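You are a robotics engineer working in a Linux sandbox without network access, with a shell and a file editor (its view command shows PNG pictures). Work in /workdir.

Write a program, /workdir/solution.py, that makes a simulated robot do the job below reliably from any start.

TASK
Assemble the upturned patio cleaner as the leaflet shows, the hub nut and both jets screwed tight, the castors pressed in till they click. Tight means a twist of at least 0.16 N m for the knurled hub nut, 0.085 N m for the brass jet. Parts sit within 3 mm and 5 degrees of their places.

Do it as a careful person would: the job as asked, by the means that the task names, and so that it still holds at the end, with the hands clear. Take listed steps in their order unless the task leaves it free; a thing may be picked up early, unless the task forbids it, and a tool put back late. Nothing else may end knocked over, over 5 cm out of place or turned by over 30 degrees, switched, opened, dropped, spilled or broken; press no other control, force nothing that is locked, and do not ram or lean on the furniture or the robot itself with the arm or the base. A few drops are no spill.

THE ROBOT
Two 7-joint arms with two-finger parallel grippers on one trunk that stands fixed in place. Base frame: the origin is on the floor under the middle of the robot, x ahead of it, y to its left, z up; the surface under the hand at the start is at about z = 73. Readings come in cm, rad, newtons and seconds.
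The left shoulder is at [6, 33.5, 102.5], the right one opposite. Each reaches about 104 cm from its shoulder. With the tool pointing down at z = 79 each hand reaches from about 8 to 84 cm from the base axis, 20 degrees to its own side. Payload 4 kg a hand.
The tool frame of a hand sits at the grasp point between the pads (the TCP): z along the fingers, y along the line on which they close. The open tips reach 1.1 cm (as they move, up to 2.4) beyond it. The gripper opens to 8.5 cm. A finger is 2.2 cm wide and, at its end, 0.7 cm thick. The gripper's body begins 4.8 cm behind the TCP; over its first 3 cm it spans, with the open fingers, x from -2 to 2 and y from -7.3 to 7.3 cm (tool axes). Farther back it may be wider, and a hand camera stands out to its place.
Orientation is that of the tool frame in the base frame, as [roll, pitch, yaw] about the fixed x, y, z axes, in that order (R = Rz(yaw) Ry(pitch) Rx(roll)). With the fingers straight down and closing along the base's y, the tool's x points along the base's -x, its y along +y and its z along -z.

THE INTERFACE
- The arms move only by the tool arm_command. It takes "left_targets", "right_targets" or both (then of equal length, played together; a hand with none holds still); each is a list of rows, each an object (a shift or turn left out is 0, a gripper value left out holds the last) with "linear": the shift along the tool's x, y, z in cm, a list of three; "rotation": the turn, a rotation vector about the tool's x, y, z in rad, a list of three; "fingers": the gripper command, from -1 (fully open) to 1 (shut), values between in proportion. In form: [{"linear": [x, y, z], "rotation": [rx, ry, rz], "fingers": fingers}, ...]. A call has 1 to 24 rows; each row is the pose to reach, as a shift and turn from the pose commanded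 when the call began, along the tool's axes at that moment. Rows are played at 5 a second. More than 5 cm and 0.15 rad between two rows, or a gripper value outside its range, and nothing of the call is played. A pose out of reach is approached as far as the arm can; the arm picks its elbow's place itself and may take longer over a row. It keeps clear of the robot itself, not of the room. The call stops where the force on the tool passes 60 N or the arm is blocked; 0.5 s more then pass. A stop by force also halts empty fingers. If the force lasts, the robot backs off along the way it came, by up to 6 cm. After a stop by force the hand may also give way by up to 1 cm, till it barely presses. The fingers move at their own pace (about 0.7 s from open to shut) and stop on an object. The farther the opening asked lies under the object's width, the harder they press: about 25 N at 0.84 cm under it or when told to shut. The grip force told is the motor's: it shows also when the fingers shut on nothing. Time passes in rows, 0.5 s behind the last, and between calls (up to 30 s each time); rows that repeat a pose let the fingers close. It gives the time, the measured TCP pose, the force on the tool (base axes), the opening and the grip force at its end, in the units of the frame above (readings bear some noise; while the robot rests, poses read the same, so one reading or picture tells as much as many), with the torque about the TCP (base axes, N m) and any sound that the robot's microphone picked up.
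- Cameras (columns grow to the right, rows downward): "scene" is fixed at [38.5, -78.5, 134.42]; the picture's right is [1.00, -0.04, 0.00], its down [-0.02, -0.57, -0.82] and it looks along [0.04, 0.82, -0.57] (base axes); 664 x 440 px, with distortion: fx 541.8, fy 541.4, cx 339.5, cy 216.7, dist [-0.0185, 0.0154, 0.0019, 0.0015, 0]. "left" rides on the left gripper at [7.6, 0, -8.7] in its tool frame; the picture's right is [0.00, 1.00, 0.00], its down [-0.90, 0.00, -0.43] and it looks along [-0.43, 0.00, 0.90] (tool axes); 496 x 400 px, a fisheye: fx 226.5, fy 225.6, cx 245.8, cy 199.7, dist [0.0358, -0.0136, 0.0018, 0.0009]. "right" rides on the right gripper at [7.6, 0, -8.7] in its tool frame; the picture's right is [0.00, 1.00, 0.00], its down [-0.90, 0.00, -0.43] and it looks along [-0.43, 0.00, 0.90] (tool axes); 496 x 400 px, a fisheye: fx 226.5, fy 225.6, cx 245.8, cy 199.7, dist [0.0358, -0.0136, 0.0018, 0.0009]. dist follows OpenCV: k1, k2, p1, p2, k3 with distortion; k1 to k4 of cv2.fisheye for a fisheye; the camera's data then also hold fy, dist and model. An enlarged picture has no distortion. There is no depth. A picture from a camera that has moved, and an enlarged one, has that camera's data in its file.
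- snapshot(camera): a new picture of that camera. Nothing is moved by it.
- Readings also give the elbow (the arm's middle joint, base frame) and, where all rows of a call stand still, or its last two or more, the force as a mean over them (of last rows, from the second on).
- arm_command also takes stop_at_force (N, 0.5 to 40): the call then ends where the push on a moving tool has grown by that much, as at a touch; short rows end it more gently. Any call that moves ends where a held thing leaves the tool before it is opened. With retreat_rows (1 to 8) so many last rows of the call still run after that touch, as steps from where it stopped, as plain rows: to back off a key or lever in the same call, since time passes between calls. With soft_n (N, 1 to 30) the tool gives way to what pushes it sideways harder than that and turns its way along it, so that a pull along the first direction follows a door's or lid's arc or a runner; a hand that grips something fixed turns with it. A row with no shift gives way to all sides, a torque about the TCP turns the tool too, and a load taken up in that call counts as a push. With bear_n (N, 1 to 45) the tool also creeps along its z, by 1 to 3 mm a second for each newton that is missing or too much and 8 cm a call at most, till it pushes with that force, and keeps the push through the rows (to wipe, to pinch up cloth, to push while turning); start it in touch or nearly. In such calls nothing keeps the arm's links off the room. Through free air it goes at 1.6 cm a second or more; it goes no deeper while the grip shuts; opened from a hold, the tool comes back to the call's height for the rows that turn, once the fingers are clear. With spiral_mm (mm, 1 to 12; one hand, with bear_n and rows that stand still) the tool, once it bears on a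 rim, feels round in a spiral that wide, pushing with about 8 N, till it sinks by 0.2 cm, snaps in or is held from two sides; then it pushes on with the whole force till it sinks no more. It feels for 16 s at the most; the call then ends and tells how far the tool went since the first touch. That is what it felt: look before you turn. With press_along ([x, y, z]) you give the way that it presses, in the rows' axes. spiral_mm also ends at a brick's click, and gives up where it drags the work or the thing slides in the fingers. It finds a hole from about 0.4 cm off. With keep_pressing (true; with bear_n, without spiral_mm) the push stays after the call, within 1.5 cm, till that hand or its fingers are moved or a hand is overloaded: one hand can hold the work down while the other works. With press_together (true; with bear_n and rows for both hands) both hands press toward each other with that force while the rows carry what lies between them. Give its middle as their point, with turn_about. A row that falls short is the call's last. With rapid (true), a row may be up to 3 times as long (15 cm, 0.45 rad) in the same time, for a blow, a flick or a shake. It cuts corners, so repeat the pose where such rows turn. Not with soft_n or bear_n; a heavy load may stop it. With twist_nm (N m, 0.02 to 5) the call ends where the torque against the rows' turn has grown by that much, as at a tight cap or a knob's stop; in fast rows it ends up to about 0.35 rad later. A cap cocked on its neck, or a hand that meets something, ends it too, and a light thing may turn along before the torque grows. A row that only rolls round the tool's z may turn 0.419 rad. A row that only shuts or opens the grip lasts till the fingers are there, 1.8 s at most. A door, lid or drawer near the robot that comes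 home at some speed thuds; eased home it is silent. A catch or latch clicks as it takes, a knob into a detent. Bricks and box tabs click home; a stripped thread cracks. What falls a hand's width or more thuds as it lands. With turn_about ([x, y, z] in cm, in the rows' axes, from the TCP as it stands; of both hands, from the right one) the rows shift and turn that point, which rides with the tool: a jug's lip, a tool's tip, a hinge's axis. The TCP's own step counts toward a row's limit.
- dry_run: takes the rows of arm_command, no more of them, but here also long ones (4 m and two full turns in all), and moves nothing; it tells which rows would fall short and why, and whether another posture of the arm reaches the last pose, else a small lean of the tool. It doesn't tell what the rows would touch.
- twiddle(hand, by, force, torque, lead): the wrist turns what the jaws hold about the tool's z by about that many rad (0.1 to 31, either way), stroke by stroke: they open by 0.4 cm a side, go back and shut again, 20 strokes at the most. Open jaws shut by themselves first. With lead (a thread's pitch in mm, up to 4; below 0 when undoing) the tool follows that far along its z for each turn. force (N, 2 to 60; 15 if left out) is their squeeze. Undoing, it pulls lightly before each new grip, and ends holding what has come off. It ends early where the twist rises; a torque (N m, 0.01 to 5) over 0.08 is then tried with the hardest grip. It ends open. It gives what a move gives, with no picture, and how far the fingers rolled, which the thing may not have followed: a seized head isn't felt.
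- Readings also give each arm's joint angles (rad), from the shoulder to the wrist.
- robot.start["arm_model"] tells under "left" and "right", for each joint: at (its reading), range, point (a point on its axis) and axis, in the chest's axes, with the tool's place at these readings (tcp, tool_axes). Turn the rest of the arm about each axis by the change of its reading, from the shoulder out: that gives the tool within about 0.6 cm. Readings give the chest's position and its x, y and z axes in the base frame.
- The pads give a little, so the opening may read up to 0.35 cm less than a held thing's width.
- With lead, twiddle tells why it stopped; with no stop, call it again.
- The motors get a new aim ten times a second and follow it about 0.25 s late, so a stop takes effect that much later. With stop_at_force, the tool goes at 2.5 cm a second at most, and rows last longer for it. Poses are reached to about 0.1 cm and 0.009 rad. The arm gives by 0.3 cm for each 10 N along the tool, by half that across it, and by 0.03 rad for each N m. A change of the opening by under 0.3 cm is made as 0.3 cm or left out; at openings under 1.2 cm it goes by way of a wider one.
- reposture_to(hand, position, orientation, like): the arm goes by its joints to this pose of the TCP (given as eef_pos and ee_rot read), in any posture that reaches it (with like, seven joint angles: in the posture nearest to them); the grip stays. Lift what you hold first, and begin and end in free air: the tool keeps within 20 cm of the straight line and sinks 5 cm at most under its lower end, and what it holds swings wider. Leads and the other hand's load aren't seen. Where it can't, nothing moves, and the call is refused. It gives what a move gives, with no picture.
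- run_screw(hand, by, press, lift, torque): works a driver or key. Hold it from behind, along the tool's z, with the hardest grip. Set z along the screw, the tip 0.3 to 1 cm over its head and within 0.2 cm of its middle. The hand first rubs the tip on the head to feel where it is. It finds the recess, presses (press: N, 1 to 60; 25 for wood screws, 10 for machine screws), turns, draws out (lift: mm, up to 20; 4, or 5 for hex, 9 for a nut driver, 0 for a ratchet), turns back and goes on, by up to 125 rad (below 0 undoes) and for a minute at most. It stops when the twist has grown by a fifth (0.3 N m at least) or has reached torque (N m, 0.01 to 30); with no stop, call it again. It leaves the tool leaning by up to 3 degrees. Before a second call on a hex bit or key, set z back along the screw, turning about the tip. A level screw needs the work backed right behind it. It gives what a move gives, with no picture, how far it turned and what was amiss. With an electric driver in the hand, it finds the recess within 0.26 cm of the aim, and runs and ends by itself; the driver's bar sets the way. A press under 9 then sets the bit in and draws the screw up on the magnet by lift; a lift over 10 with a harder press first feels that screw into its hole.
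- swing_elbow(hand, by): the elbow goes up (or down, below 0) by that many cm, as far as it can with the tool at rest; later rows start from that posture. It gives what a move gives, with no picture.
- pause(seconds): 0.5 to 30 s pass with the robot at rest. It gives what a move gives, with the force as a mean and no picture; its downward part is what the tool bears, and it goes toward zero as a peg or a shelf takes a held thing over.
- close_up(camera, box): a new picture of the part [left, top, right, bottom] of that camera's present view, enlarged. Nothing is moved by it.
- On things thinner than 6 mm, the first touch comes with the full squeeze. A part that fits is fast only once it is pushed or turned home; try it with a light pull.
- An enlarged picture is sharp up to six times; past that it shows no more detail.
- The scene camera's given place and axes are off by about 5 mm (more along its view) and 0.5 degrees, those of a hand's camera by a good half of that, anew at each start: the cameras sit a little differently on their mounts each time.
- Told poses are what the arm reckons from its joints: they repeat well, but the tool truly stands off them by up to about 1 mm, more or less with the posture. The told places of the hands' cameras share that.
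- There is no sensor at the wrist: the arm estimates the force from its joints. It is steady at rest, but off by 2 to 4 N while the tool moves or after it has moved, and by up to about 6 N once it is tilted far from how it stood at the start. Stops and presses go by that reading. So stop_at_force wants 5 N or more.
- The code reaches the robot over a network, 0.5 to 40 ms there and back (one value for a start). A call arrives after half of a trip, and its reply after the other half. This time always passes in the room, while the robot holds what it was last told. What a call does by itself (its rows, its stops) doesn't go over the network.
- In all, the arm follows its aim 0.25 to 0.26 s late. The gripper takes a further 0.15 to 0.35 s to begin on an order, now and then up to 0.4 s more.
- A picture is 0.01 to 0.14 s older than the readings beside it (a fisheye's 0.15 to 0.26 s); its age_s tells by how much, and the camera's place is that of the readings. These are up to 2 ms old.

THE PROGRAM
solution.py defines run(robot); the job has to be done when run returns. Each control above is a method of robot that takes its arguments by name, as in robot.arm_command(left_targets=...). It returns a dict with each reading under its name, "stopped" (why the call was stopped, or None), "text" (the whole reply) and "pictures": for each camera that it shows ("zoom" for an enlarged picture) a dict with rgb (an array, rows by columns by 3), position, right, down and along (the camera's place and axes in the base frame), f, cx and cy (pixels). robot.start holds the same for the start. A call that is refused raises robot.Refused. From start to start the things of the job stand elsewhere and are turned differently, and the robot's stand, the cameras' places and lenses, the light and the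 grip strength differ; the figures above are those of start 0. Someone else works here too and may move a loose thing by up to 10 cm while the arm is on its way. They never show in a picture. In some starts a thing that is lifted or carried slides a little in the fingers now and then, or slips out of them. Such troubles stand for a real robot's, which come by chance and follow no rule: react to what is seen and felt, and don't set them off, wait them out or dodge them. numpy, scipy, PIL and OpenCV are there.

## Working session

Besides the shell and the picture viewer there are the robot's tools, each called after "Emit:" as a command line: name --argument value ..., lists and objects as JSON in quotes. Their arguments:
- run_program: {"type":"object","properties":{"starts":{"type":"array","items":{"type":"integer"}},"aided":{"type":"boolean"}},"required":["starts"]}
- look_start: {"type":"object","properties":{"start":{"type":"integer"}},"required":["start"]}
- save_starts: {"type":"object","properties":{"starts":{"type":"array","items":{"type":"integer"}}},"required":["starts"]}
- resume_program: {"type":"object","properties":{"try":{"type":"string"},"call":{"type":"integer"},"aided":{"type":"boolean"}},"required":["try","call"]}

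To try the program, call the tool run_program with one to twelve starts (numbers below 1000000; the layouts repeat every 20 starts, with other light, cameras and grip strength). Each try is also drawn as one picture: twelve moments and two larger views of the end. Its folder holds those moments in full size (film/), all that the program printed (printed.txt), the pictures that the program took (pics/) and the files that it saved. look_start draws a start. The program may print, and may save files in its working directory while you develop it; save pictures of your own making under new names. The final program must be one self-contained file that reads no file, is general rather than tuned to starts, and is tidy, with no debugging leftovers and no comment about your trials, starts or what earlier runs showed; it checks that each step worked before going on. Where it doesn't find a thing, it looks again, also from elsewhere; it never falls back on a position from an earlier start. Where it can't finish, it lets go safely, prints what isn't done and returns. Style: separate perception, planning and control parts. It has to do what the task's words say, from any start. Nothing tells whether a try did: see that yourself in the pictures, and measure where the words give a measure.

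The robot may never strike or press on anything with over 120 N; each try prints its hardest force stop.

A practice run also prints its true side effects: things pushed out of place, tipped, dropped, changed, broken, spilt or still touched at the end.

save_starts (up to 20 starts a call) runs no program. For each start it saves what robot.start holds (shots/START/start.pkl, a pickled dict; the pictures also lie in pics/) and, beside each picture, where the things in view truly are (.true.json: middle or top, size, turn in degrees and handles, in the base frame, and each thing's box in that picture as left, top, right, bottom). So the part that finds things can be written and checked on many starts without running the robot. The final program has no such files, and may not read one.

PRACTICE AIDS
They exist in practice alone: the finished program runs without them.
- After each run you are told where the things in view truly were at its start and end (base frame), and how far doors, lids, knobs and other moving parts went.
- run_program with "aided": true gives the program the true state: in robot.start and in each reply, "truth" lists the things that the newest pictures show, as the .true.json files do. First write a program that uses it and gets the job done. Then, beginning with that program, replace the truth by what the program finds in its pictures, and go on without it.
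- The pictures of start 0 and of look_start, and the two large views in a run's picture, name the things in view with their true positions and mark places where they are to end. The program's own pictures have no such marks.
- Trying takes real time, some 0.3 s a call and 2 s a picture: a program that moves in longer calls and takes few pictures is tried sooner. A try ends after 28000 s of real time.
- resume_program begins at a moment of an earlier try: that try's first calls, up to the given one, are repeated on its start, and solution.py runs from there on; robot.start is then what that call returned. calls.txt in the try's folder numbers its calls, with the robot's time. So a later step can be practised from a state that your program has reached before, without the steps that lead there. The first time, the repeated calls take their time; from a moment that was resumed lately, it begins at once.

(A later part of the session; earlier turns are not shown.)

```bash
cd /workdir && cat src/i_task*
```

```text
# ======================================================================================
# The job
# ======================================================================================

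SURVEY_HEIGHT = 98.0
STATIONS = {"left": [(35, 31), (59, 31), (59, 11), (35, 11)], "right": [(35, -28), (59, -28), (59, -9), (35, -9)]}
SURVEY_SHIFTS = [(0, 0), (-3, 4), (-1, -4)]
SETBACKS_ALLOWED = 6


class Job:
    def __init__(self, robot):
        self.link = Link(robot)
        self.arms = [Arm(self.link, side) for side in STATIONS]
        self.bench = Bench()
        self.done = set()
        self.seen = set()
        self.searched = set()
        self.lost = set()
        self.touched_up = set()
        self.clicks_before = {}
        self.surveys = 0
        self.stale = True
        self.errand = None

    # Getting about

    def park(self, arm):
        if not arm.parked:
            self.cross(arm, pointing_down((32, arm.sign * 50, 104), math.pi))
            arm.parked = True

    def cross(self, arm, target):
        route = Planner(self.bench).route(arm, target)
        if route is None:
            raise Setback(f"the {arm.side} arm can't reach its pose", changed=False)
        arm.cross(*route, target)

    def lift(self, arm):
        """Rise until the hand and its load are above the deck and all on it."""
        arm.rise(TABLE + HOVER - apply(arm.pose, arm.bulk)[:, 2].min())

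    def travel(self, arm, target):
        """Go to a pose over the table, with the other arm out of the way."""
        for other in self.arms:
            if other is not arm:
                self.lift(other)
                self.park(other)
        self.errand = arm, target
        if math.hypot(*difference(arm.pose, target)[:2]) < 1.5 and angle_between(arm.pose, target) < 0.2:
            arm.reach(target)
            return
        self.lift(arm)
        spare = max(0.0, TABLE + HOVER - apply(target, arm.bulk)[:, 2].min())
        self.cross(arm, raised(target, spare))
        if spare > 0.3:
            arm.reach(target)

    # Looking

    def survey(self):
        """Look over the whole table, each time from other places."""
        offset = SURVEY_SHIFTS[self.surveys % len(SURVEY_SHIFTS)]
        self.surveys += 1
        wide, close = [], []
        for arm in sorted(self.arms, key=lambda arm: arm.parked):
            for station in STATIONS[arm.side]:
                below = np.r_[np.add(station, offset), TABLE]
                self.travel(arm, pointing_down((below[0] - EYE[0], below[1], SURVEY_HEIGHT), math.pi))
                if not arm.load:
                    arm.set_gap(OPEN)
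                    if arm.mount_match < 0.88:
                        arm.calibrate()
                wide.append(arm.look(below, 18.5))
                close += [arm.look(below + corner, 9.0) for corner in grid((-6.5, 6.5), (-5.5, 5.5), [0.0])]
                for view in wide[-1:] + close[-4:] if arm.load else ():
                    view.paint(view.clear, apply(arm.pose, arm.load.bulk), 0, 0.4)
        missing = [seat.kind for step in STEPS for seat in step if seat not in self.bench.fitted]
        for arm in self.arms:
            if arm.load:
                missing.remove(arm.load.kind)
        self.searched.clear()
        if not self.bench.update(wide, close, {kind: missing.count(kind) for kind in missing}):
            raise Setback("the deck isn't to be seen")
        self.stale = False

    def look_at_part(self, arm, part, afresh, reach=1.5):
        """Bring a loose part's pose up to date from where the hand is; afresh, all its poses are weighed anew."""
        kind = part.kind
        view = arm.look(part.middle, kind.radius + reach + 0.3)
        screens = [thing.screen for thing in self.bench.things if thing is not part and thing.away(part.middle) < 20]
        shown = in_sight(kind.shape.cloud[::20], part.pose, view, screens).mean()
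        if shown < 0.2:
            if afresh:
                raise Setback(f"the {kind.name} is hidden from the hand's camera", changed=False)
            return
        seen = settle(kind, part.pose, [view], screens, (0.2, 0.12, 0.07, 0.04, 0.025, 0.02))
        if shown < 0.5 and seen.score > 0.25:
            part.pose = seen.pose
            return
        if afresh or seen.score < 0.6:
            tile = np.r_[part.middle[:2], self.bench.ground(part.middle)]
            poses = [*kind.rests, *kind.perches, *kind.falls]
            seen = likeliest(seen, *search(kind, poses, [view], [tile], reach, screens))
        tumbled = settle(kind, seen.pose, [view], screens, tumbled=True)
        if max(seen.score, tumbled.score) < 0.6:
            tumbled = likeliest(tumbled, find_tumbled(part, view, screens))
        if tumbled.score > max(0.55, seen.score + 0.05):
            seen = self.bench.surfaced(tumbled, view)
        if seen.score < 0.45 or self.bench.is_seated(seen) and not self.bench.is_seated(part):
            self.bench.mirages.append(part)
            raise Setback(f"the {kind.name} isn't where it was seen")
        part.pose, part.score = seen.pose, seen.score

    def look_in_hand(self, arm):
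        held = arm.held
        seen = find_held(held.kind, held.pose, arm.pose, arm.look(held.middle, min(held.kind.radius + 1.0, 6.0)))
        if seen.score < 0.35:
            raise Setback(f"the {held.kind.name} can't be made out in the fingers", changed=False)
        arm.load.grasp.tool = inverse(seen.pose) @ arm.pose

    def look_at_seat(self, arm, seat, covered=False):
        """Bring the deck's pose up to date, as this arm sees it at a seat, covered or not; gives the close picture."""
        bench = self.bench
        screens = [arm.held.screen] if arm.load else []
        believed = bench.deck.pose, bench.bar_play
        wide = arm.look((bench.deck.pose + bench.home(seat))[:3, 3] / 2, 14.0)
        if not bench.follow_deck(wide, screens, doubtful=[seat] if seat.kind is JET else []):
            raise Setback("the deck isn't where it was seen")
        view = arm.look(bench.home(seat)[:3, 3] + UP, 3.8)
        screens.append((Shape(BOWL), bench.deck.pose))
        if seat in bench.fitted:
            screens.append(bench.part_on(seat).screen)
        place = bench.place(seat)[:3, 3]
        for reach in (0.3, 1.0):
            pose, score = find_near(bench.assembly(seat), bench.deck.pose, place, view, screens, reach)
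            if score > 0.4:
                bench.deck.pose = shift(*apply(pose, place) - bench.home(seat)[:3, 3]) @ bench.deck.pose
                bench.vote_on_key(pose, view, screens)
                return view
            if covered and seat.kind is CASTOR:
                break
        if not covered:
            raise Setback(f"the {seat.kind.name}'s seat can't be made out")
        if arm.load:
            bench.deck.pose, bench.bar_play = believed
        return view

    def inspect(self, arm, seat):
        """Look how the part stands on its seat, and note that; gives its height over its place."""
        bench = self.bench
        view = self.look_at_seat(arm, seat, covered=True)
        screens = [(Shape(BOWL, *bench.assembly(seat).solids), bench.deck.pose)]
        seen = find_seated(seat, bench.home(seat), heading(bench.fitted.pop(seat)[:3, 0]), view, screens)
        if seen.score < 0.4:
            raise Missing(f"the {seat.kind.name} isn't on its seat")
        stance = inverse(bench.home(seat)) @ seen.pose
        highest = seat.slack + (0.6 if seat.twist else 0.35)
        if math.hypot(*stance[:2, 3]) > 0.35 or stance[2, 3] > highest or lean(stance) > 0.15:
            bench.loose.append(seen)
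            raise Setback(f"the {seat.kind.name} doesn't sit right", changed=False)
        yaw = 0.0 if seat.kind is BAR else heading(stance[:3, 0])
        bench.fitted[seat] = shift(z=np.clip(stance[2, 3], 0, seat.slack)) @ turn(z=yaw)
        self.seen.add(seat)
        return stance[2, 3]

    def visit(self, seat):
        """Go and inspect a seat."""
        over = self.bench.home(seat)[:3, 3] + (seat.kind.radius if seat.kind is CASTOR else 0.0) * UP + 6.0 * UP
        arm, _ = self.come_over(seat, [pointing_down(over, index * math.pi / 6) for index in range(12)], 4.0)
        arm.set_gap(4.0)
        self.inspect(arm, seat)

    def look_for_strays(self, seats):
        """Look whether a part stands on a seat unnoticed, if one is missing or was lost; tells whether so."""
        bench, kind = self.bench, seats[0].kind
        for seat in seats:
            if seat not in self.searched and (kind in self.lost or len(bench.loose_of(kind)) < len(seats)):
                self.searched.add(seat)
                self.seen.discard(seat)
                self.clicks_before.setdefault(seat, self.link.clicks)
                bench.fitted[seat] = np.eye(4)
                bench.loose = [part for part in bench.loose if not bench.is_seated(part)]
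                with contextlib.suppress(Missing):
                    self.visit(seat)
                    for part in sorted(bench.loose_of(kind), key=lambda part: -part.score)[len(seats) - 1:]:
                        bench.loose.remove(part)
                    return True
        self.lost.discard(kind)
        return False

    # Handling

    def choose(self, seats):
        """A loose part for one of these seats, and the goals of its next move."""
        parts = self.bench.loose_of(seats[0].kind)
        if not parts:
            raise Setback(f"no {seats[0].kind.name} is to be seen")
        goals = seat_goals(self.bench, seats)
        planners = [(Planner(self.bench, part, seats), part) for part in parts]
        options = [(planner.transfer(self.arms, part, goals), goals) for planner, part in planners]
        for planner, part in planners:
            if not any(move and move.cost < 4.5 for move, _ in options):
                options.append(planner.detour(self.arms, part, goals))
        if not any(move for move, _ in options):
            options = [(planner.free(self.arms, part), []) for planner, part in planners]
        options = [(move, goals) for move, goals in options if move]
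        if not options:
            raise Setback(f"there is no way to take the {seats[0].kind.name}")
        return min(options, key=lambda option: option[0].cost)

    def close_in(self, move, goals, seats):
        """Bring the hand to just over a part, looking and planning anew on the way; gives the move."""
        arm, part = move.arm, move.part
        sliding = isinstance(move, Slide)
        stages = [HOVER] if sliding else [HOVER, CLOSE_LOOK]
        heights = list(stages)
        for attempt in range(6):
            aimed = part.pose @ move.grasp.tool
            self.travel(arm, raised(aimed, heights[0]))
            high = heights.pop(0) == HOVER
            arm.set_gap(OPEN if high else move.grasp.width + move.grasp.spare)
            from_hub = self.bench.deck.away(part.middle)
            if high and from_hub < DECK_WALL + 3.0:
                if not self.bench.follow_deck(arm.look(self.bench.deck.middle, 14.0), []) and from_hub < DECK_WALL:
                    raise Setback("the deck isn't where it was seen")
            self.look_at_part(arm, part, afresh=high)
            if attempt < 2 or not is_near(part.pose @ move.grasp.tool, aimed, 0.3, 0.1):
                planner = Planner(self.bench, part, seats)
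                move = planner.free([arm], part) if sliding else planner.transfer([arm], part, goals)
            if move is None:
                raise Setback(f"the {part.kind.name} lies otherwise than planned for", changed=False)
            tool = part.pose @ move.grasp.tool
            if not is_near(tool, aimed, 1.5, 0.2):
                heights = list(stages)
            if not heights:
                arm.set_gap(move.grasp.width + move.grasp.spare)
                arm.reach(raised(tool, 2.0))
                return move
        raise Setback(f"the {part.kind.name} doesn't look the same twice")

    def slide(self, move):
        """Move a part along the ground, and look how far it went."""
        arm, part = move.arm, move.part
        tool, start, length = part.pose @ move.grasp.tool, part.middle, np.linalg.norm(move.stroke)
        self.bench.vain_slides.append((part.kind, move.manner))
        if not arm.touch_down(raised(tool, 0.05), 0.3, 6.0):
            raise Setback(f"a finger met something at the {part.kind.name}")
        if move.manner == "press":
            arm.bear(8.0, 24, way=move.stroke)
        elif move.manner == "pinch":
            arm.line(shift(*move.approach) @ arm.pose, 0.2, touch=7.0)
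            arm.set_gap(0.0)
            arm.line(shift(*move.stroke) @ raised(arm.pose, 0.05), 0.3, touch=7.0)
            arm.set_gap(arm.gap + move.grasp.spare)
        else:
            arm.line(shift(*move.approach + move.stroke) @ arm.pose, 0.2, touch=7.0)
            arm.line(raised(tool, 0.1), 0.5)
        self.lift(arm)
        arm.set_gap(OPEN)
        part.pose, self.stale = shift(*move.stroke / 2) @ part.pose, True
        self.look_at_part(arm, part, afresh=True, reach=1.5 + length / 2)
        self.stale = False
        if np.linalg.norm(part.middle - start) > 0.3 * length:
            self.bench.vain_slides.pop()

    def pick(self, move):
        """Take a part from just over it."""
        arm, part = move.arm, move.part
        tool = part.pose @ move.grasp.tool
        if not arm.touch_down(tool, 0.4, 7.0):
            raise Setback(f"a finger met something at the {part.kind.name}")
        centred = arm.pose @ shift(y=(inverse(arm.pose) @ tool)[1, 3])
        grasp = dataclasses.replace(move.grasp, tool=inverse(part.pose) @ centred)
        arm.set_gap(0.0)
        if not -0.45 < arm.gap - grasp.width < 0.3:
            raise Setback(f"the fingers missed the {part.kind.name}")
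        self.bench.loose.remove(part)
        arm.load = Load(part.kind, grasp, part.pose)
        self.lift(arm)

    def let_go(self, arm):
        """Open the fingers a little, and rise clear of the part."""
        arm.set_gap(arm.gap + 1.1)
        closing = arm.pose[:3, 1]
        arm.line(shift(*4.0 * unit(UP - closing * closing[2])) @ arm.pose, 2.0)

    def lay_down(self, arm, goals):
        """Put the held part on the table, in one of these poses if it can be."""
        kind, grasp = arm.load.kind, arm.load.grasp
        goal, cost = Planner(self.bench).placing(arm, grasp, goals)
        pose, tool = (goal.pose, grasp.swung()) if np.isfinite(cost) else (arm.load.origin, grasp.tool)
        start, *way = descent(pose, tool, grasp.hinge)
        self.travel(arm, start)
        for waypoint in way:
            arm.reach(waypoint)
        if not arm.touch_down(raised(pose @ tool, -0.05), 0.2, 6.0) and distance(arm.pose, pose @ tool) > 1.0:
            raise Setback(f"something lies where the {kind.name} was to go")
        self.bench.loose.append(fallen(kind, pose))
        self.let_go(arm)

    def aim(self, arm, seats):
        """Carry the held part to just over a seat, looking at both on the way; gives the goal."""
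        def best_goal():
            goal, cost = Planner(self.bench, seats=seats).placing(arm, arm.load.grasp, seat_goals(self.bench, seats))
            if not np.isfinite(cost):
                raise Setback(f"the {arm.load.kind.name} can't be fitted as it is held", changed=False)
            return goal

        goal, near = best_goal(), False
        for _ in range(6):
            seats = [goal.seat]
            aimed = goal.pose @ arm.load.grasp.tool
            self.travel(arm, raised(aimed, goal.seat.entry + 2.0 if near else TABLE + HOVER - goal.pose[2, 3]))
            self.look_in_hand(arm)
            self.look_at_seat(arm, goal.seat, covered=near)
            goal = best_goal()
            tool = goal.pose @ arm.load.grasp.tool
            if near and is_near(tool, aimed, 0.4, 0.1):
                return goal
            near = is_near(tool, aimed, 1.5, 0.2)
        raise Setback(f"the {arm.load.kind.name} can't be lined up with its seat", changed=False)

    def insert(self, arm, seats):
        """Set the held part on one of the seats, as far as it goes without fastening, and let go."""
        goal = self.aim(arm, seats)
        seat, home = goal.seat, goal.pose @ arm.load.grasp.tool

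        def height():
            return arm.pose[2, 3] - home[2, 3] - seat.slack

        self.clicks_before[seat] = self.link.clicks
        self.seen.discard(seat)
        self.searched.add(seat)
        arm.reach(raised(home, seat.entry + 0.35), 1.0)
        arm.line(raised(home, seat.slack - 0.15), 0.1 if seat.twist else 0.25, touch=6.0)
        if not seat.twist:
            for spiral in (None, 4.0, 4.0, 4.0):
                if height() > 0.3:
                    arm.bear(9.0, 3 if spiral else 14, spiral)
            if height() > 0.3:
                raise Setback(f"the {seat.kind.name} doesn't go onto its seat", changed=False)
            if seat.kind is not CASTOR:
                arm.bear(15.0, 8)
        self.bench.fitted[seat] = inverse(self.bench.home(seat)) @ arm.held.pose
        self.let_go(arm)
        return seat

    def come_over(self, seat, tools, gap, spare=0.0):
        """Bring a hand over a fitted part, above the cheapest of these tool poses; gives the arm and its index."""
        planner = Planner(self.bench, seats=[seat])
        costs = np.array([planner.costs(arm, tools, gap, spare, at_seat=True) + arm.parked for arm in self.arms])
        if not np.isfinite(costs.min()):
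            raise Setback(f"no hand can get at the {seat.kind.name}", changed=False)
        side, index = np.unravel_index(costs.argmin(), costs.shape)
        self.travel(self.arms[side], raised(tools[index], 5.0))
        return self.arms[side], index

    def screw(self, seat):
        """Screw a part down until its twist is reached."""
        bench, width = self.bench, seat.kind.grips[0].width
        height = (0.9 if seat.kind is JET else 0.4) + tip_depth(width)

        def tools():
            yaw = heading(bench.part_on(seat).pose[:3, 0])
            return [pointing_down(bench.home(seat)[:3, 3] + height * UP, yaw + side * math.pi / 3) for side in range(6)]

        for _ in range(6):
            arm, _ = self.come_over(seat, tools(), width, 1.2)
            self.inspect(arm, seat)
            tool = min(tools(), key=lambda tool: angle_between(tool, arm.pose))
            arm.set_gap(width + 1.2)
            arm.reach(raised(tool, 2.5))
            for _ in range(3):
                arm.reach(frame(tool[:3, 3], arm.pose), 0.5, touch=8.0)
                tight = arm.twiddle(7.0, seat.twist) and arm.twiddle(1.0, seat.twist)
                arm.set_gap(width + 1.2)
                if tight:
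                    break
            arm.rise(5.0)
            if self.inspect(arm, seat) < 0.33 and tight:
                return
        raise Setback(f"the {seat.kind.name} doesn't screw down", changed=False)

    def swivel(self, seat):
        """Turn a castor that stands in its socket, by its wheel's faces, till it trails as the leaflet shows."""
        bench, width = self.bench, 1.26

        def tool(yaw):
            pose = bench.part_on(seat).pose
            return pointing_down(pose[:3, 3] + (WHEEL[2, 3] + 0.7 + tip_depth(width)) * UP, heading(pose[:3, 0]) + yaw)

        def error():
            return wrap(trailing_yaw(bench.deck) - heading(bench.fitted[seat][:3, 0]))

        for _ in range(3):
            if abs(error()) < 0.05:
                return
            arm, side = self.come_over(seat, [tool(0.0), tool(math.pi)], width + 1.2)
            self.inspect(arm, seat)
            start, sweep = tool(side * math.pi), error()
            room = arm.kinematics.limits[6] - arm.joints[6]
            sweep = np.clip(sweep, 0.15 - room[1], -0.15 - room[0])
            arm.set_gap(width + 1.2)
            arm.reach(raised(start, 1.5))
            arm.reach(start, 0.5, touch=8.0)
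            arm.set_gap(width - 0.3)
            for _ in range(2):
                arm.line(arm.pose @ turn(z=-sweep / 2), touch=15.0)
            bench.fitted[seat] = bench.fitted[seat] @ turn(z=sweep)
            self.let_go(arm)
            self.inspect(arm, seat)

    def press(self, seat):
        """Press a castor's wheel with the shut fingers until it clicks."""
        def tool(yaw):
            top = apply(self.bench.part_on(seat).pose, (-0.6, 0, WHEEL[2, 3] + 1.5))
            return pointing_down(top + tip_depth(0.0) * UP, yaw)

        angles = np.arange(12) * math.pi / 6
        arm, index = self.come_over(seat, [raised(tool(yaw), 0.2) for yaw in angles], 0.0)
        arm.set_gap(4.0)
        self.inspect(arm, seat)
        for force in (30.0, 37.0, 44.0):
            arm.set_gap(0.0)
            arm.reach(raised(tool(angles[index]), 0.6), 1.0)
            arm.line(raised(tool(angles[index]), -0.3), 0.15, touch=6.0)
            arm.bear(force, 16)
            arm.reach(raised(tool(angles[index]), 5.0), touch=None)
            arm.set_gap(4.0)
            if self.inspect(arm, seat) < 0.25 and self.link.clicks > self.clicks_before[seat]:
                return
        raise Setback("the castor doesn't click", changed=False)

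    def centre_bar(self, seat):
        """Shut the fingers on the bar's tube where it should be, which takes up its play on the key."""
        bench = self.bench

        def tools():
            middle = bench.deck.pose @ seat.place
            return [pointing_down(apply(middle, (x, 0, 0.1 + tip_depth(1.0))), heading(middle[:3, 0]) + yaw)
                    for x in (-5.0, 5.0) for yaw in (0.0, math.pi)]

        for _ in range(2):
            if abs(bench.bar_play) < 0.025:
                return
            arm, index = self.come_over(seat, [raised(tool, 1.5) for tool in tools()], 3.2)
            arm.set_gap(3.2)
            self.look_at_seat(arm, seat, covered=True)
            arm.reach(raised(tools()[index], 2.5))
            arm.reach(tools()[index], 0.5, touch=8.0)
            arm.set_gap(0.9)
            self.let_go(arm)
            self.lift(arm)
            self.look_at_seat(arm, seat, covered=True)

    # The steps

    def once(self, touch_up, seat):
        """Make one attempt at something that the job can do without."""
        if seat not in self.touched_up:
            self.touched_up.add(seat)
            touch_up(seat)

    def advance(self, step):
        """Do the next piece of work on one of the leaflet's steps."""
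        started = [seat for seat in step if seat in self.bench.fitted and seat not in self.done]
        if not started:
            seats = [seat for seat in step if seat not in self.done]
            if self.look_for_strays(seats):
                return
            move, goals = self.choose(seats)
            move = self.close_in(move, goals, seats)
            if isinstance(move, Slide):
                self.slide(move)
                return
            self.pick(move)
            if move.goal.seat is None:
                self.lay_down(move.arm, goals)
                return
            started = [self.insert(move.arm, seats)]
            self.inspect(move.arm, started[0])
        seat = started[0]
        if seat not in self.seen:
            self.visit(seat)
        if seat.twist:
            self.screw(seat)
            if seat.kind is JET and self.done.union([seat]).issuperset(step):
                self.once(self.centre_bar, STEPS[2][0])
        elif seat.kind is CASTOR:
            self.once(self.swivel, seat)
            self.press(seat)
        self.done.add(seat)
        print(f"Fitted: {seat.kind.name}")

    def raise_hands(self):
        """Let go of what a hand has no hold on, and rise clear of the table."""
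        for arm in self.arms:
            if not arm.load and arm.pose[2, 3] < TABLE + HOVER and arm.gap > 0.5:
                arm.set_gap(arm.gap + 0.6)
            self.lift(arm)

    def empty_hands(self):
        for arm in self.arms:
            if arm.load:
                planner, part = Planner(self.bench), Thing(arm.load.kind, arm.load.origin)
                goals = [Goal(pose, cost=2.0 * rank) for rank, poses in enumerate(resting_poses(part))
                         for places in planner.free_places(part.kind, poses, part.middle) for pose in places]
                self.lay_down(arm, goals or [Goal(part.pose)])

    def work(self):
        """Take the steps in their order, recovering from setbacks while there is hope."""
        upset = False
        for step in STEPS:
            setbacks, allowed = [], SETBACKS_ALLOWED + 2 * len(step)
            for _ in range(8 * len(step) + 2 * allowed):
                if self.done.issuperset(step) or len(setbacks) > allowed:
                    break
                try:
                    with errors_as_setbacks():
                        if upset:
                            self.raise_hands()
                        if self.stale:
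                            self.survey()
                        self.empty_hands()
                        upset, self.errand = False, None
                        self.advance(step)
                except Setback as setback:
                    print(f"Setback: {setback}")
                    if self.errand:
                        self.errand[0].mishaps.append(self.errand[1])
                    self.stale |= setback.changed or str(setback) in setbacks[-1:]
                    setbacks, upset = [*setbacks, str(setback)], True
                    if isinstance(setback, Slip):
                        self.lost.add(step[0].kind)
            if not self.done.issuperset(step):
                return

    def finish(self):
        """Leave the hands empty and clear, and tell what isn't done."""
        for tidy in (self.raise_hands, self.empty_hands, self.raise_hands,
                     *(functools.partial(self.park, arm) for arm in self.arms)):
            try:
                with errors_as_setbacks():
                    tidy()
            except Setback as setback:
                print(f"Setback: {setback}")
        missing = [seat.kind.name for step in STEPS for seat in step if seat not in self.done]
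        print(f"Not done: {', '.join(missing)}" if missing else "The patio cleaner is assembled.")


def run(robot):
    job = Job(robot)
    try:
        job.work()
    finally:
        job.finish()
```

```bash
cd /workdir && cat src/c_models* src/d_vision*
```

```text
# ======================================================================================
# What the things look like (cm; z runs up from each part's lowest face as it is fitted)
# ======================================================================================

TABLE = 73.0
DECK_FLOOR = 0.35
DECK_WALL = 10.8
QUARTER = math.pi / 2


@dataclasses.dataclass(eq=False)
class Grip:
    """Two faces to hold a part by. The frame lies midway between them, its y across them."""

    place: np.ndarray
    width: float
    patch: tuple


@dataclasses.dataclass(eq=False)
class Kind:
    """A sort of thing: its shape, spots of its colour, and the ways it can be held.

    rests are its usual poses on the table, perches those in the rack, and falls those it may drop into.
    rolls are the turns about its own axis that change its looks.
    The pads stay keep_off above its lowest face as it is fitted.
    """

    name: str
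    shape: Shape
    tint: str
    spots: np.ndarray
    rests: list
    perches: list = ()
    falls: list = ()
    rolls: tuple = (0.0,)
    grips: list = ()
    keep_off: float = 0.0
    wobble: float = 0.01

    def middle(self):
        return (self.shape.cloud.min(0) + self.shape.cloud.max(0)) / 2

    def radius(self):
        return np.linalg.norm(self.shape.cloud - self.middle, axis=1).max()


def yaws(count, period=2 * math.pi):
    return [turn(z=period * index / count) for index in range(count)]


def all_round(rest, count):
    return [yaw @ rest for yaw in yaws(count)]


def spots(radius, *heights):
    return np.vstack([np.c_[ring(radius, 10), np.full(10, z)] for z in heights])


def round_grips(radius, bottom, top):
    return [Grip(yaw @ shift(z=(bottom + top) / 2), 2 * radius, (0.0, (top - bottom) / 2))
            for yaw in yaws(12, math.pi)]


def on_edge(radius, height):
    return shift(z=radius) @ turn(x=QUARTER) @ shift(z=-height / 2)


def upside_down(height):
    return shift(z=height) @ turn(x=math.pi)


BEARING = Kind(
    "ball bearing",
    Shape(Lathe([(0.75, 0), (1.6, 0), (1.6, 1.18), (1.52, 1.26), (0.83, 1.26), (0.75, 1.18)],
                marks=[(radius, z) for radius in (1.03, 1.33) for z in (0, 1.26)])),
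    "red", spots(1.18, -0.01, 1.27), rests=[np.eye(4)], falls=all_round(on_edge(1.6, 1.26), 24),
    grips=round_grips(1.6, 0.1, 1.2), keep_off=0.68)

COLLAR = Kind(
    "blue collar",
    Shape(Lathe([(0.75, 0), (1.4, 0), (1.4, 0.72), (1.344, 0.776), (0.83, 0.776), (0.75, 0.7)])),
    "blue", np.r_[spots(1.08, -0.01, 0.79), spots(1.41, 0.4)],
    rests=[np.eye(4)], falls=all_round(on_edge(1.4, 0.776), 24),
    grips=round_grips(1.4, 0.05, 0.72), keep_off=0.15)

BOSSES = [side @ shift(7.8) for side in yaws(2)]
BAR = Kind(
    "spray bar",
    Shape(Prism(rectangle(1.44, 1.14), 0, 1.18, hole=rectangle(0.63, 0.43)),
          *(Lathe([(0, 0), (0.97, 0), (0.97, 1.2), (0.685, 1.2), (0.585, 1.1), (0.585, 0.37), (0, 0.37)], boss)
            for boss in BOSSES),
          *(Lathe([(0, 1.3), (0.52, 1.3), (0.52, 7), (0, 7)], side @ shift(z=0.57) @ turn(y=QUARTER))
            for side in yaws(2))),
    "bare", np.r_[grid((-8.6, -7, -4, -1, 1, 4, 7, 8.6), [0.0], (-0.01, 1.2)), grid((-1, 0, 1), (-1.15, 1.15), [0.6])],
    rests=yaws(60, math.pi),
    falls=[*all_round(upside_down(1.2), 120)[:60], *all_round(on_edge(1.14, 1.18), 120)],
    grips=[Grip(shift(z=0.59), 2.28, (1.0, 0.55))], keep_off=0.25)
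BAR_SWING = 16.6
BOSS_GRIPS = [Grip(boss @ shift(z=0.6), 1.94, (0.0, 0.55)) for boss in BOSSES]

NUT = Kind(
    "hub nut",
    Shape(Lathe([(0, 1.1), (0.42, 1.1), (0.42, 0), (1.38, 0), (1.38, 1.26), (1.21, 1.47), (0, 1.47)])),
    "gleam", np.r_[spots(0.5, 1.48), spots(0.9, -0.01), spots(1.39, 0.7)[::2]],
    rests=[np.eye(4)], falls=[upside_down(1.47), *all_round(on_edge(1.38, 1.47), 24)],
    grips=round_grips(1.39, 0.05, 1.25), keep_off=0.3)

JET = Kind(
    "brass jet",
    Shape(Lathe([(0, 0), (0.43, 0), (0.53, 0.1), (0.53, 0.63), (0, 0.63)]),
          Prism(ring(0.925, 6), 0.63, 1.6),
          Lathe([(0, 1.6), (0.68, 1.69), (0.46, 1.69), (0.46, 1.95), (0, 1.95)])),
    "brass", np.r_[np.c_[ring(0.82, 6, math.pi / 6).repeat(2, 0), np.tile((0.9, 1.35), 6)],
                   grid((-0.2, 0.2), (-0.2, 0.2), (-0.01, 1.96))],
    rests=all_round(on_edge(0.8, 1.95), 30),
    falls=[yaw @ rest for rest in (np.eye(4), upside_down(1.95)) for yaw in yaws(4, math.pi / 3)],
    rolls=(0.0, math.pi / 6),
    grips=[Grip(yaw @ shift(z=1.115), width, (half, 0.48))
           for yaw, (width, half) in zip(yaws(6, math.pi), [(1.6, 0.4), (1.85, 0.0)] * 3)],
    keep_off=-0.05)

WHEEL = shift(-0.81, 0, 4.31) @ turn(x=QUARTER)
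FORK = [(-0.81, 2.62), (0.77, 2.62), (-0.44, 4.81), (-1.12, 4.8), (-1.31, 4.21)]
CASTOR = Kind(
    "castor",
    Shape(Lathe([(0, 0), (0.3, 0), (0.395, 0.1), (0.395, 2.05), (1.11, 2.05), (1.11, 2.62), (0, 2.62)],
                marks=[(0.395, 0.41), (0.395, 0.645)]),
          Lathe([(0, -0.63), (1.35, -0.63), (1.5, -0.45), (1.5, 0.45), (1.35, 0.63), (0, 0.63)], WHEEL,
                marks=[(0.91, 0.635), (0.91, -0.635)]),
          Prism(FORK, 0.77, 0.905, turn(x=QUARTER)), Prism(FORK, -0.905, -0.77, turn(x=QUARTER))),
    "red", apply(WHEEL, spots(0.74, 0.65, -0.65)),
    rests=[rest for side in (-0.085, math.pi + 0.085)
           for rest in all_round(shift(z=0.935) @ turn(x=-0.03 - QUARTER) @ turn(z=side) @ shift(0.6, 0, -2.9), 36)],
    perches=all_round(shift(z=0.15), 24), rolls=tuple(np.arange(12) * math.pi / 6),
    grips=[Grip(shift(*WHEEL[:3, 3]) @ turn(z=QUARTER), 3.0, (0.42, 0.0))],
    keep_off=2.9, wobble=0.12)

RACK = Kind(
    "castor rack",
    Shape(Prism(rectangle(10.15, 1.7), 0, 2.18), Prism(rectangle(11.58, 1.7), 0, 0.1),
          *(Lathe([(0.43, 2.18), (0.43, 2.181)], shift(x)) for x in (-8.4, -2.8, 2.8, 8.4)),
          *(Lathe([(0, 0.1), (0.5, 0.1), (0.5, 0.5), (0, 0.5)], shift(x)) for x in (-10.9, 10.9))),
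    "wood", grid(np.arange(-9.5, 10, 3.8), (-1.1, 1.1), (2.2,)), rests=yaws(60, math.pi))

LUGS = [turn(z=math.pi / 4) @ side @ shift(14.0) for side in yaws(4)]
BOWL = Lathe([(0, 0), (11.05, 0), (11.05, 4.47), (11.27, 4.47), (11.27, 5.65), (10.85, 5.65),
              (DECK_WALL, DECK_FLOOR), (0, DECK_FLOOR)])
HUB = [Lathe([(0, DECK_FLOOR), (2.2, DECK_FLOOR), (2.2, 1.63), (2.1, 1.73), (1.72, 1.73), (1.62, 1.63), (1.62, 1.15),
              (0.733, 1.15), (0.733, 3.13), (0.633, 3.23), (0, 3.23)]),
       Prism(rectangle(0.585, 0.38), 3.23, 4.35),
       Lathe([(0, 4.35), (0.387, 4.35), (0.387, 5.43), (0, 5.43)])]
SOCKETS = [solid for lug in LUGS for solid in (
    Lathe([(0.42, 0.52), (0.99, 0.52), (0.99, 2.92), (0.5, 2.92), (0.42, 2.84)], lug),
    Prism(rectangle(1.1, 0.685), 0.98, 2.26, lug @ shift(-1.95)))]
DECK = Kind("deck", Shape(BOWL, *HUB, *SOCKETS),
            "bare", spots(6.0, DECK_FLOOR + 0.05), rests=yaws(45, QUARTER))
ROUND_OF_DECK = dataclasses.replace(DECK, shape=Shape(BOWL), rests=[np.eye(4)])


@dataclasses.dataclass(eq=False)
class Seat:
    """A part's place in the deck's frame.

    The part may first touch when it is entry above it, and rests slack above it until it is fastened.
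    """

    kind: Kind
    place: np.ndarray
    entry: float
    slack: float = 0.0
    twist: float = 0.0

    @property
    def swings(self):
        """Whether it goes along with the bar's play on the spindle's key."""
        return self.kind in (BAR, JET)


BAR_HEIGHT = 3.28
THREAD_LEAD_MM = 1.25
STEPS = [[Seat(BEARING, shift(z=1.2), entry=4.3)],
         [Seat(COLLAR, shift(z=2.48), entry=3.0)],
         [Seat(BAR, shift(z=BAR_HEIGHT), entry=2.2)],
         [Seat(NUT, shift(z=4.5), entry=1.0, slack=0.75, twist=0.24)],
         [Seat(JET, boss @ shift(z=BAR_HEIGHT + 0.52), entry=0.75, slack=0.42, twist=0.13) for boss in BOSSES],
         [Seat(CASTOR, shift(*lug[:2, 3], 0.92), entry=2.05, slack=0.12) for lug in LUGS]]


FINGER_LINES = [((x0, side * y0, z0), (x1, side * y1, z1)) for side in (-1, 1) for x0, y0, z0, x1, y1, z1 in [
    (1.1, 4.421, -2.595, 1.1, 4.421, 0.454), (1.1, 4.921, -2.595, 1.1, 4.921, 0.454),
    (1.1, 4.421, -2.595, 1.1, 4.921, -2.595), (1.0, 4.421, 0.955, 1.0, 4.921, 0.955),
    (-0.5, 4.266, 1.154, 0.5, 4.266, 1.154), (-1.1, 4.266, -2.446, -1.1, 4.266, 0.454)]]
OPEN = 8.5
PAD_HALF_WIDTH = 1.1
HAND_BOXES = [((-2.2, -7.4, -10.0), (2.2, 7.4, -4.8)), ((5.9, -1.8, -12.0), (10.1, 1.8, -8.1)),
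              ((-5.7, -4.3, -13.0), (6.0, 4.3, -8.1)), ((-5.0, -7.0, -17.5), (8.3, 7.0, -13.0)),
              ((-5.0, -5.0, -36.0), (5.0, 5.0, -17.5))]


def tip_depth(gap):
    """How far the finger tips reach beyond the tool's origin at this opening."""
    return float(np.interp(gap, (0, 1.05, 2.1, 3.25, 4.25, 5.9, 8.5), (2.38, 2.41, 2.4, 2.3, 2.2, 1.88, 1.1)))


def finger_boxes(gap):
    """Boxes, in the tool's frame, round both fingers' pads, backs, knuckles and links."""
    tip, inner = tip_depth(gap), gap / 2
    for half, near, far, top, end in ((PAD_HALF_WIDTH, 0.0, 0.7, 3.8, 0.0), (0.75, 0.7, 1.4, 3.8, 0.55),
                                      (1.4, 0.0, 1.7, 4.3, 3.8), (1.5, 0.0, 3.3, 5.3, 4.3),
                                      (1.5, 0.0, 4.0, 6.1, 5.3), (2.0, 0.0, 5.0, 7.3, 6.1)):
        outer = min(inner + far, 7.6)
        yield (-half, inner + near, tip - top), (half, outer, tip - end)
        yield (-half, -outer, tip - top), (half, -inner - near, tip - end)


def hand_corners(gap):
    """The corners of the boxes round what the hand's camera sees of the hand."""
    return [grid(*zip(low, high)) for low, high in (*finger_boxes(gap), HAND_BOXES[0])]


@functools.cache
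def hand_points(*gaps):
    """Points on the hand and wrist, with the fingers at each of these openings."""
    return np.vstack([*(box_faces(low, high, 0.55 if high[2] > 0 else 1.1)
                        for gap in gaps for low, high in finger_boxes(gap)),
                      *(box_faces(low, high, 2.0) for low, high in HAND_BOXES)])


# ======================================================================================
# Perception: matching shapes to pictures
# ======================================================================================

def camera_pose(picture):
    axes = np.c_[picture["right"], picture["down"], picture["along"]]
    return frame(picture["position"], Rotation.from_matrix(axes).as_matrix())


TABLE_HUE = np.array([-0.14, 0.0, -0.27])


def white_balance(rgb):
    """The gains that undo a camera's colour cast, from a picture that mostly shows the green table."""
    colours = cv2.blur(np.asarray(rgb, np.float32), (5, 5))[::4, ::4].reshape(-1, 3)
    colours = np.log(colours[(colours[:, 1] > 35) & (colours.max(1) < 245)] + 1)
    hues = colours - colours[:, 1:2]
    hue = np.median(hues[hues.sum(1) <= np.median(hues.sum(1))], 0)
    for _ in range(3):
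        misses = np.linalg.norm(hues - hue, axis=1)
        hue = np.median(hues[misses <= np.percentile(misses, 30)], 0)
    return np.exp(TABLE_HUE - hue).astype(np.float32)


class View:
    """An enlarged picture from a hand's camera, with the fields that shapes are matched to."""

    def __init__(self, picture, mount=None, covers=(), gains=1.0):
        self.rgb = np.asarray(picture["rgb"], np.uint8)
        self.gains = gains
        self.pose = camera_pose(picture) @ (np.eye(4) if mount is None else mount)
        self.focal = picture["f"]
        self.centre = np.array([picture["cx"], picture["cy"]])
        self.clear = np.zeros(self.rgb.shape[:2], np.uint8)
        self.clear[3:-3, 3:-3] = 1
        for corners in covers:
            self.paint(self.clear, corners, 0, 0.04)

    @property
    def eye(self):
        return self.pose[:3, 3]

    def project(self, points):
        local = apply(inverse(self.pose), points)
        return self.focal * local[..., :2] / np.maximum(local[..., 2:], 0.5) + self.centre

    def scale(self, pose, points):
        """Pixels for each centimetre at the middle of some points in a pose's frame."""
        return self.focal / max(np.dot(apply(pose, points.mean(0)) - self.eye, self.pose[:3, 2]), 1.0)

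    def shows(self, points):
        return sample(self.clear, self.project(points)) > 0

    def paint(self, mask, points, value, border):
        """Fill the outline of some points, and a border in cm round it, in a mask of the picture."""
        outline = cv2.convexHull(np.clip(self.project(points), -1e4, 1e4).round().astype(np.int32))
        cv2.fillConvexPoly(mask, outline, value)
        cv2.polylines(mask, [outline], True, value, max(1, round(2 * border * self.scale(np.eye(4), points))))

    def tints(self):
        """Masks of the colours that tell the things apart."""
        smooth = cv2.GaussianBlur(self.rgb.astype(np.float32), (0, 0), 1.0)
        balanced = smooth * self.gains
        balanced += np.clip((smooth - 210) / 25, 0, 1) * (balanced.max(2, keepdims=True) - balanced)
        red, green, blue = np.moveaxis(np.log(balanced + 12), 2, 0)
        warm, cool = red - green, blue - green
        table = (warm + cool < -0.16) & (warm > -0.27) & (warm < 0.03) & (cool > -0.39) & (cool < -0.09)
        if table.any():
            table &= green < np.percentile(green[table], 90) + 0.12
        shaded_brass = (cool < -0.33) & (warm > 0.15) & (balanced[..., 1] < 60)
        brass = ((cool < -0.42) & (warm > -0.1) | shaded_brass) & (warm < 0.65)
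        masks = {"table": table,
                 "red": (warm > 0.25) & (cool > -0.2 - 0.1 * warm),
                 "blue": (cool > 0.18) & (warm < 0),
                 "brass": brass,
                 "gleam": brass | (smooth[..., :2].min(2) > 210),
                 "wood": (warm > 0.12) & (cool < -0.28),
                 "bare": ~table & (abs(warm) < 0.25) & (abs(cool) < 0.25)}
        return {name: mask.astype(np.uint8) for name, mask in masks.items()}

    def field(self, blur):
        """The picture's edges, smeared over about this many pixels."""
        return smeared_edges(self, 0.8 * 1.3 ** max(0, round(math.log(blur / 0.8, 1.3))))


def sample(image, pixels):
    """The image's values between its pixels; zero outside it."""
    grid = np.asarray(pixels, np.float32).reshape(-1, 2)
    padded = np.concatenate([grid, np.zeros((-len(grid) % 1024, 2), np.float32)]).reshape(-1, 1024, 2)
    values = cv2.remap(image, padded, None, cv2.INTER_LINEAR)
    return values.reshape(-1, *image.shape[2:])[:len(grid)].reshape(*pixels.shape[:-1], *image.shape[2:])


@functools.lru_cache(32)
def smeared_edges(view, blur):
    return cv2.GaussianBlur(thin_edges(view), (0, 0), blur) * (2.5 * blur)


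@functools.lru_cache(16)
def thin_edges(view):
    """Edges one pixel wide and of like weight, as vectors at twice the angle of their normals."""
    image = np.log(cv2.GaussianBlur(view.rgb.astype(np.float32), (0, 0), 0.9) + 25)
    across, downward = cv2.Scharr(image, -1, 1, 0) / 32, cv2.Scharr(image, -1, 0, 1) / 32
    doubled = np.dstack([(across ** 2 - downward ** 2).mean(2), (2 * across * downward).mean(2)])
    energy = np.hypot(doubled[..., 0], doubled[..., 1])
    angle = 0.5 * np.arctan2(doubled[..., 1], doubled[..., 0])
    step = np.dstack([np.cos(angle), np.sin(angle)])
    grid = np.dstack(np.indices(energy.shape, np.float32)[::-1])
    ahead, behind = (cv2.remap(energy, grid + sign * step, None, cv2.INTER_LINEAR) for sign in (1, -1))
    crest = (energy >= ahead) & (energy > behind)
    floor = max(8 * np.median(energy), 0.012 ** 2)
    return (doubled * (crest / (energy + floor))[..., None]).astype(np.float32)


def in_sight(points, pose, view, screens):
    """Which points, given in the pose's frame, lie in the picture and behind none of the screens."""
    kept = view.shows(apply(pose, points))
    for shape, place in screens:
        if kept.any():
            back = inverse(place)
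            kept[kept] = ~shape.hides(apply(back @ pose, points[kept]), apply(back, view.eye))
    return kept


def visible_edges(shape, pose, view, spacing, screens=()):
    """The shape's edge points and directions, in its own frame, that the view can show."""
    points, tangents = shape.edges(apply(inverse(pose), view.eye), spacing)
    kept = in_sight(points, pose, view, [(shape, pose), *screens])
    return points[kept], tangents[kept]


def image_edges(view, pose, points, tangents):
    """Pixels, normals and doubled normals of edge points, and how much of their length shows."""
    pixels = view.project(apply(pose, points))
    along = (view.project(apply(pose, points + 0.01 * tangents)) - pixels) * 100
    weight = np.minimum(np.linalg.norm(along, axis=1) / view.scale(pose, points), 1.0)
    normal = unit(along)[:, ::-1] * (1, -1)
    return pixels, normal, np.c_[normal[:, 0] ** 2 - normal[:, 1] ** 2, 2 * normal.prod(1)], weight


def edge_offsets(view, pose, points, tangents, reach):
    """For each edge point: how far the picture's edges draw it, in pixels, and how strongly."""
    pixels, normal, doubled, weight = image_edges(view, pose, points, tangents)
    reach = max(reach * view.scale(pose, points), 1.0)
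    offsets = np.linspace(-2.5, 2.5, 17) * reach
    found = sample(view.field(reach / 4), pixels[:, None] + offsets[:, None] * normal[:, None])
    pull = np.maximum((found * doubled[:, None]).sum(2), 0) ** 2 * np.exp(-0.5 * (offsets / reach) ** 2)
    total = pull.sum(1)
    return normal, pull @ offsets / (total + 1e-6), weight * total / (total + 0.5)


def edge_equations(view, pose, points, tangents, reach):
    """Weighted rows that tie a small step of the pose to the offsets seen, in cm."""
    normal, offsets, weight = edge_offsets(view, pose, points, tangents, reach)
    world = apply(pose, points)
    local = apply(inverse(view.pose), world)
    slope = np.c_[normal, -(normal * local[:, :2]).sum(1) / local[:, 2]] @ view.pose[:3, :3].T
    root = np.sqrt(weight)
    return (np.c_[slope, np.cross(world - pose[:3, 3], slope)] * root[:, None],
            offsets * local[:, 2] / view.focal * root)


def edge_marks(shape, pose, views, offsets, blur, screens, spacing):
    """How well the pictures show each visible edge point at each shift of the pose, with weights and directions."""
    parts = [(np.zeros((0, len(offsets))), np.zeros(0), np.zeros((0, 2)))]
    for view in views:
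        points, tangents = visible_edges(shape, pose, view, spacing, screens)
        if len(points):
            _, _, doubled, weight = image_edges(view, pose, points, tangents)
            field = view.field(max(1.0, blur * view.scale(pose, points)))
            seen = sample(field, view.project(apply(pose, points) + offsets[:, None]))
            parts.append((np.clip((seen * doubled).sum(2), -0.2, 0.8).T / 0.8, weight, doubled))
    return map(np.concatenate, zip(*parts))


def scan(shape, pose, views, offsets, blur, screens=(), spacing=0.12):
    """For each shift of the pose: the share of the visible edges that the pictures show in their places."""
    marks, weights, _ = edge_marks(shape, pose, views, offsets, blur, screens, spacing)
    return weights @ marks / (weights.sum() + 0.6 / spacing)


def match(shape, pose, views, screens=(), spacing=0.12):
    return scan(shape, pose, views, np.zeros((1, 3)), 0.025, screens, spacing)[0]


def appraise(shape, pose, views, screens, spacing):
    """A match that must hold in all directions of the edges, as a mere stripe's doesn't, and the evidence.

    The evidence is the length by which the edges shown outweigh those missing; it decides between rival poses.
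    """
    marks, weights, doubled = edge_marks(shape, pose, views, np.zeros((1, 3)), 0.025, screens, spacing)
    ways = np.vstack([weights, weights * (1 + ring(1, 8) @ doubled.T) ** 2])
    overall, *by_direction = ways @ marks[:, 0] / (ways.sum(1) + 0.6 / spacing)
    return min(overall, 1.6 * min(by_direction)), spacing * weights @ (marks[:, 0] - 0.35) / max(len(views), 1)


def tint_shares(kind, pose, views, offsets, screens=()):
    """For each shift of the pose: the share of the kind's visible spots that show its colour."""
    found, total = np.zeros(len(offsets)), 0
    for view in views:
        points = apply(pose, kind.spots[in_sight(kind.spots, pose, view, [(kind.shape, pose), *screens])])
        if len(points):
            found += sample(view.tints[kind.tint], view.project(points + offsets[:, None])).sum(1)
            total += len(points)
    return found / max(total, 1)


def refine(shape, pose, views, stiffness, reaches, screens=(), spacing=0.12, anchor=None, pivot=(0, 0, 0)):
    """Draw the pose to the pictures' edges. Stiffness (6 x 6, about the pivot) holds it to the anchor."""
    anchor = (pose if anchor is None else anchor) @ shift(*pivot)
    for reach in reaches:
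        seen = [(view, *visible_edges(shape, pose, view, spacing, screens)) for view in views]
        seen = [(view, points - pivot, tangents) for view, points, tangents in seen if len(points)]
        pose = pose @ shift(*pivot)
        for _ in range(6 if seen else 0):
            rows, offsets = (np.concatenate(part) for part in
                             zip(*(edge_equations(view, pose, *edges, reach) for view, *edges in seen)))
            trust = 1 / (4 * reach) ** 2
            step = np.linalg.solve(trust * rows.T @ rows + stiffness,
                                   trust * rows.T @ offsets - stiffness @ difference(pose, anchor))
            pose = nudged(pose, 1.3 * step)
        pose = pose @ inverse(shift(*pivot))
    return pose


def held_to(position, angles, axes=None):
    """The stiffness for these doubts of position and angle along the given axes."""
    stiffness = np.diag(1 / np.r_[position, angles] ** 2)
    if axes is None:
        return stiffness
    both = np.kron(np.eye(2), axes[:3, :3])
    return both @ stiffness @ both.T
```

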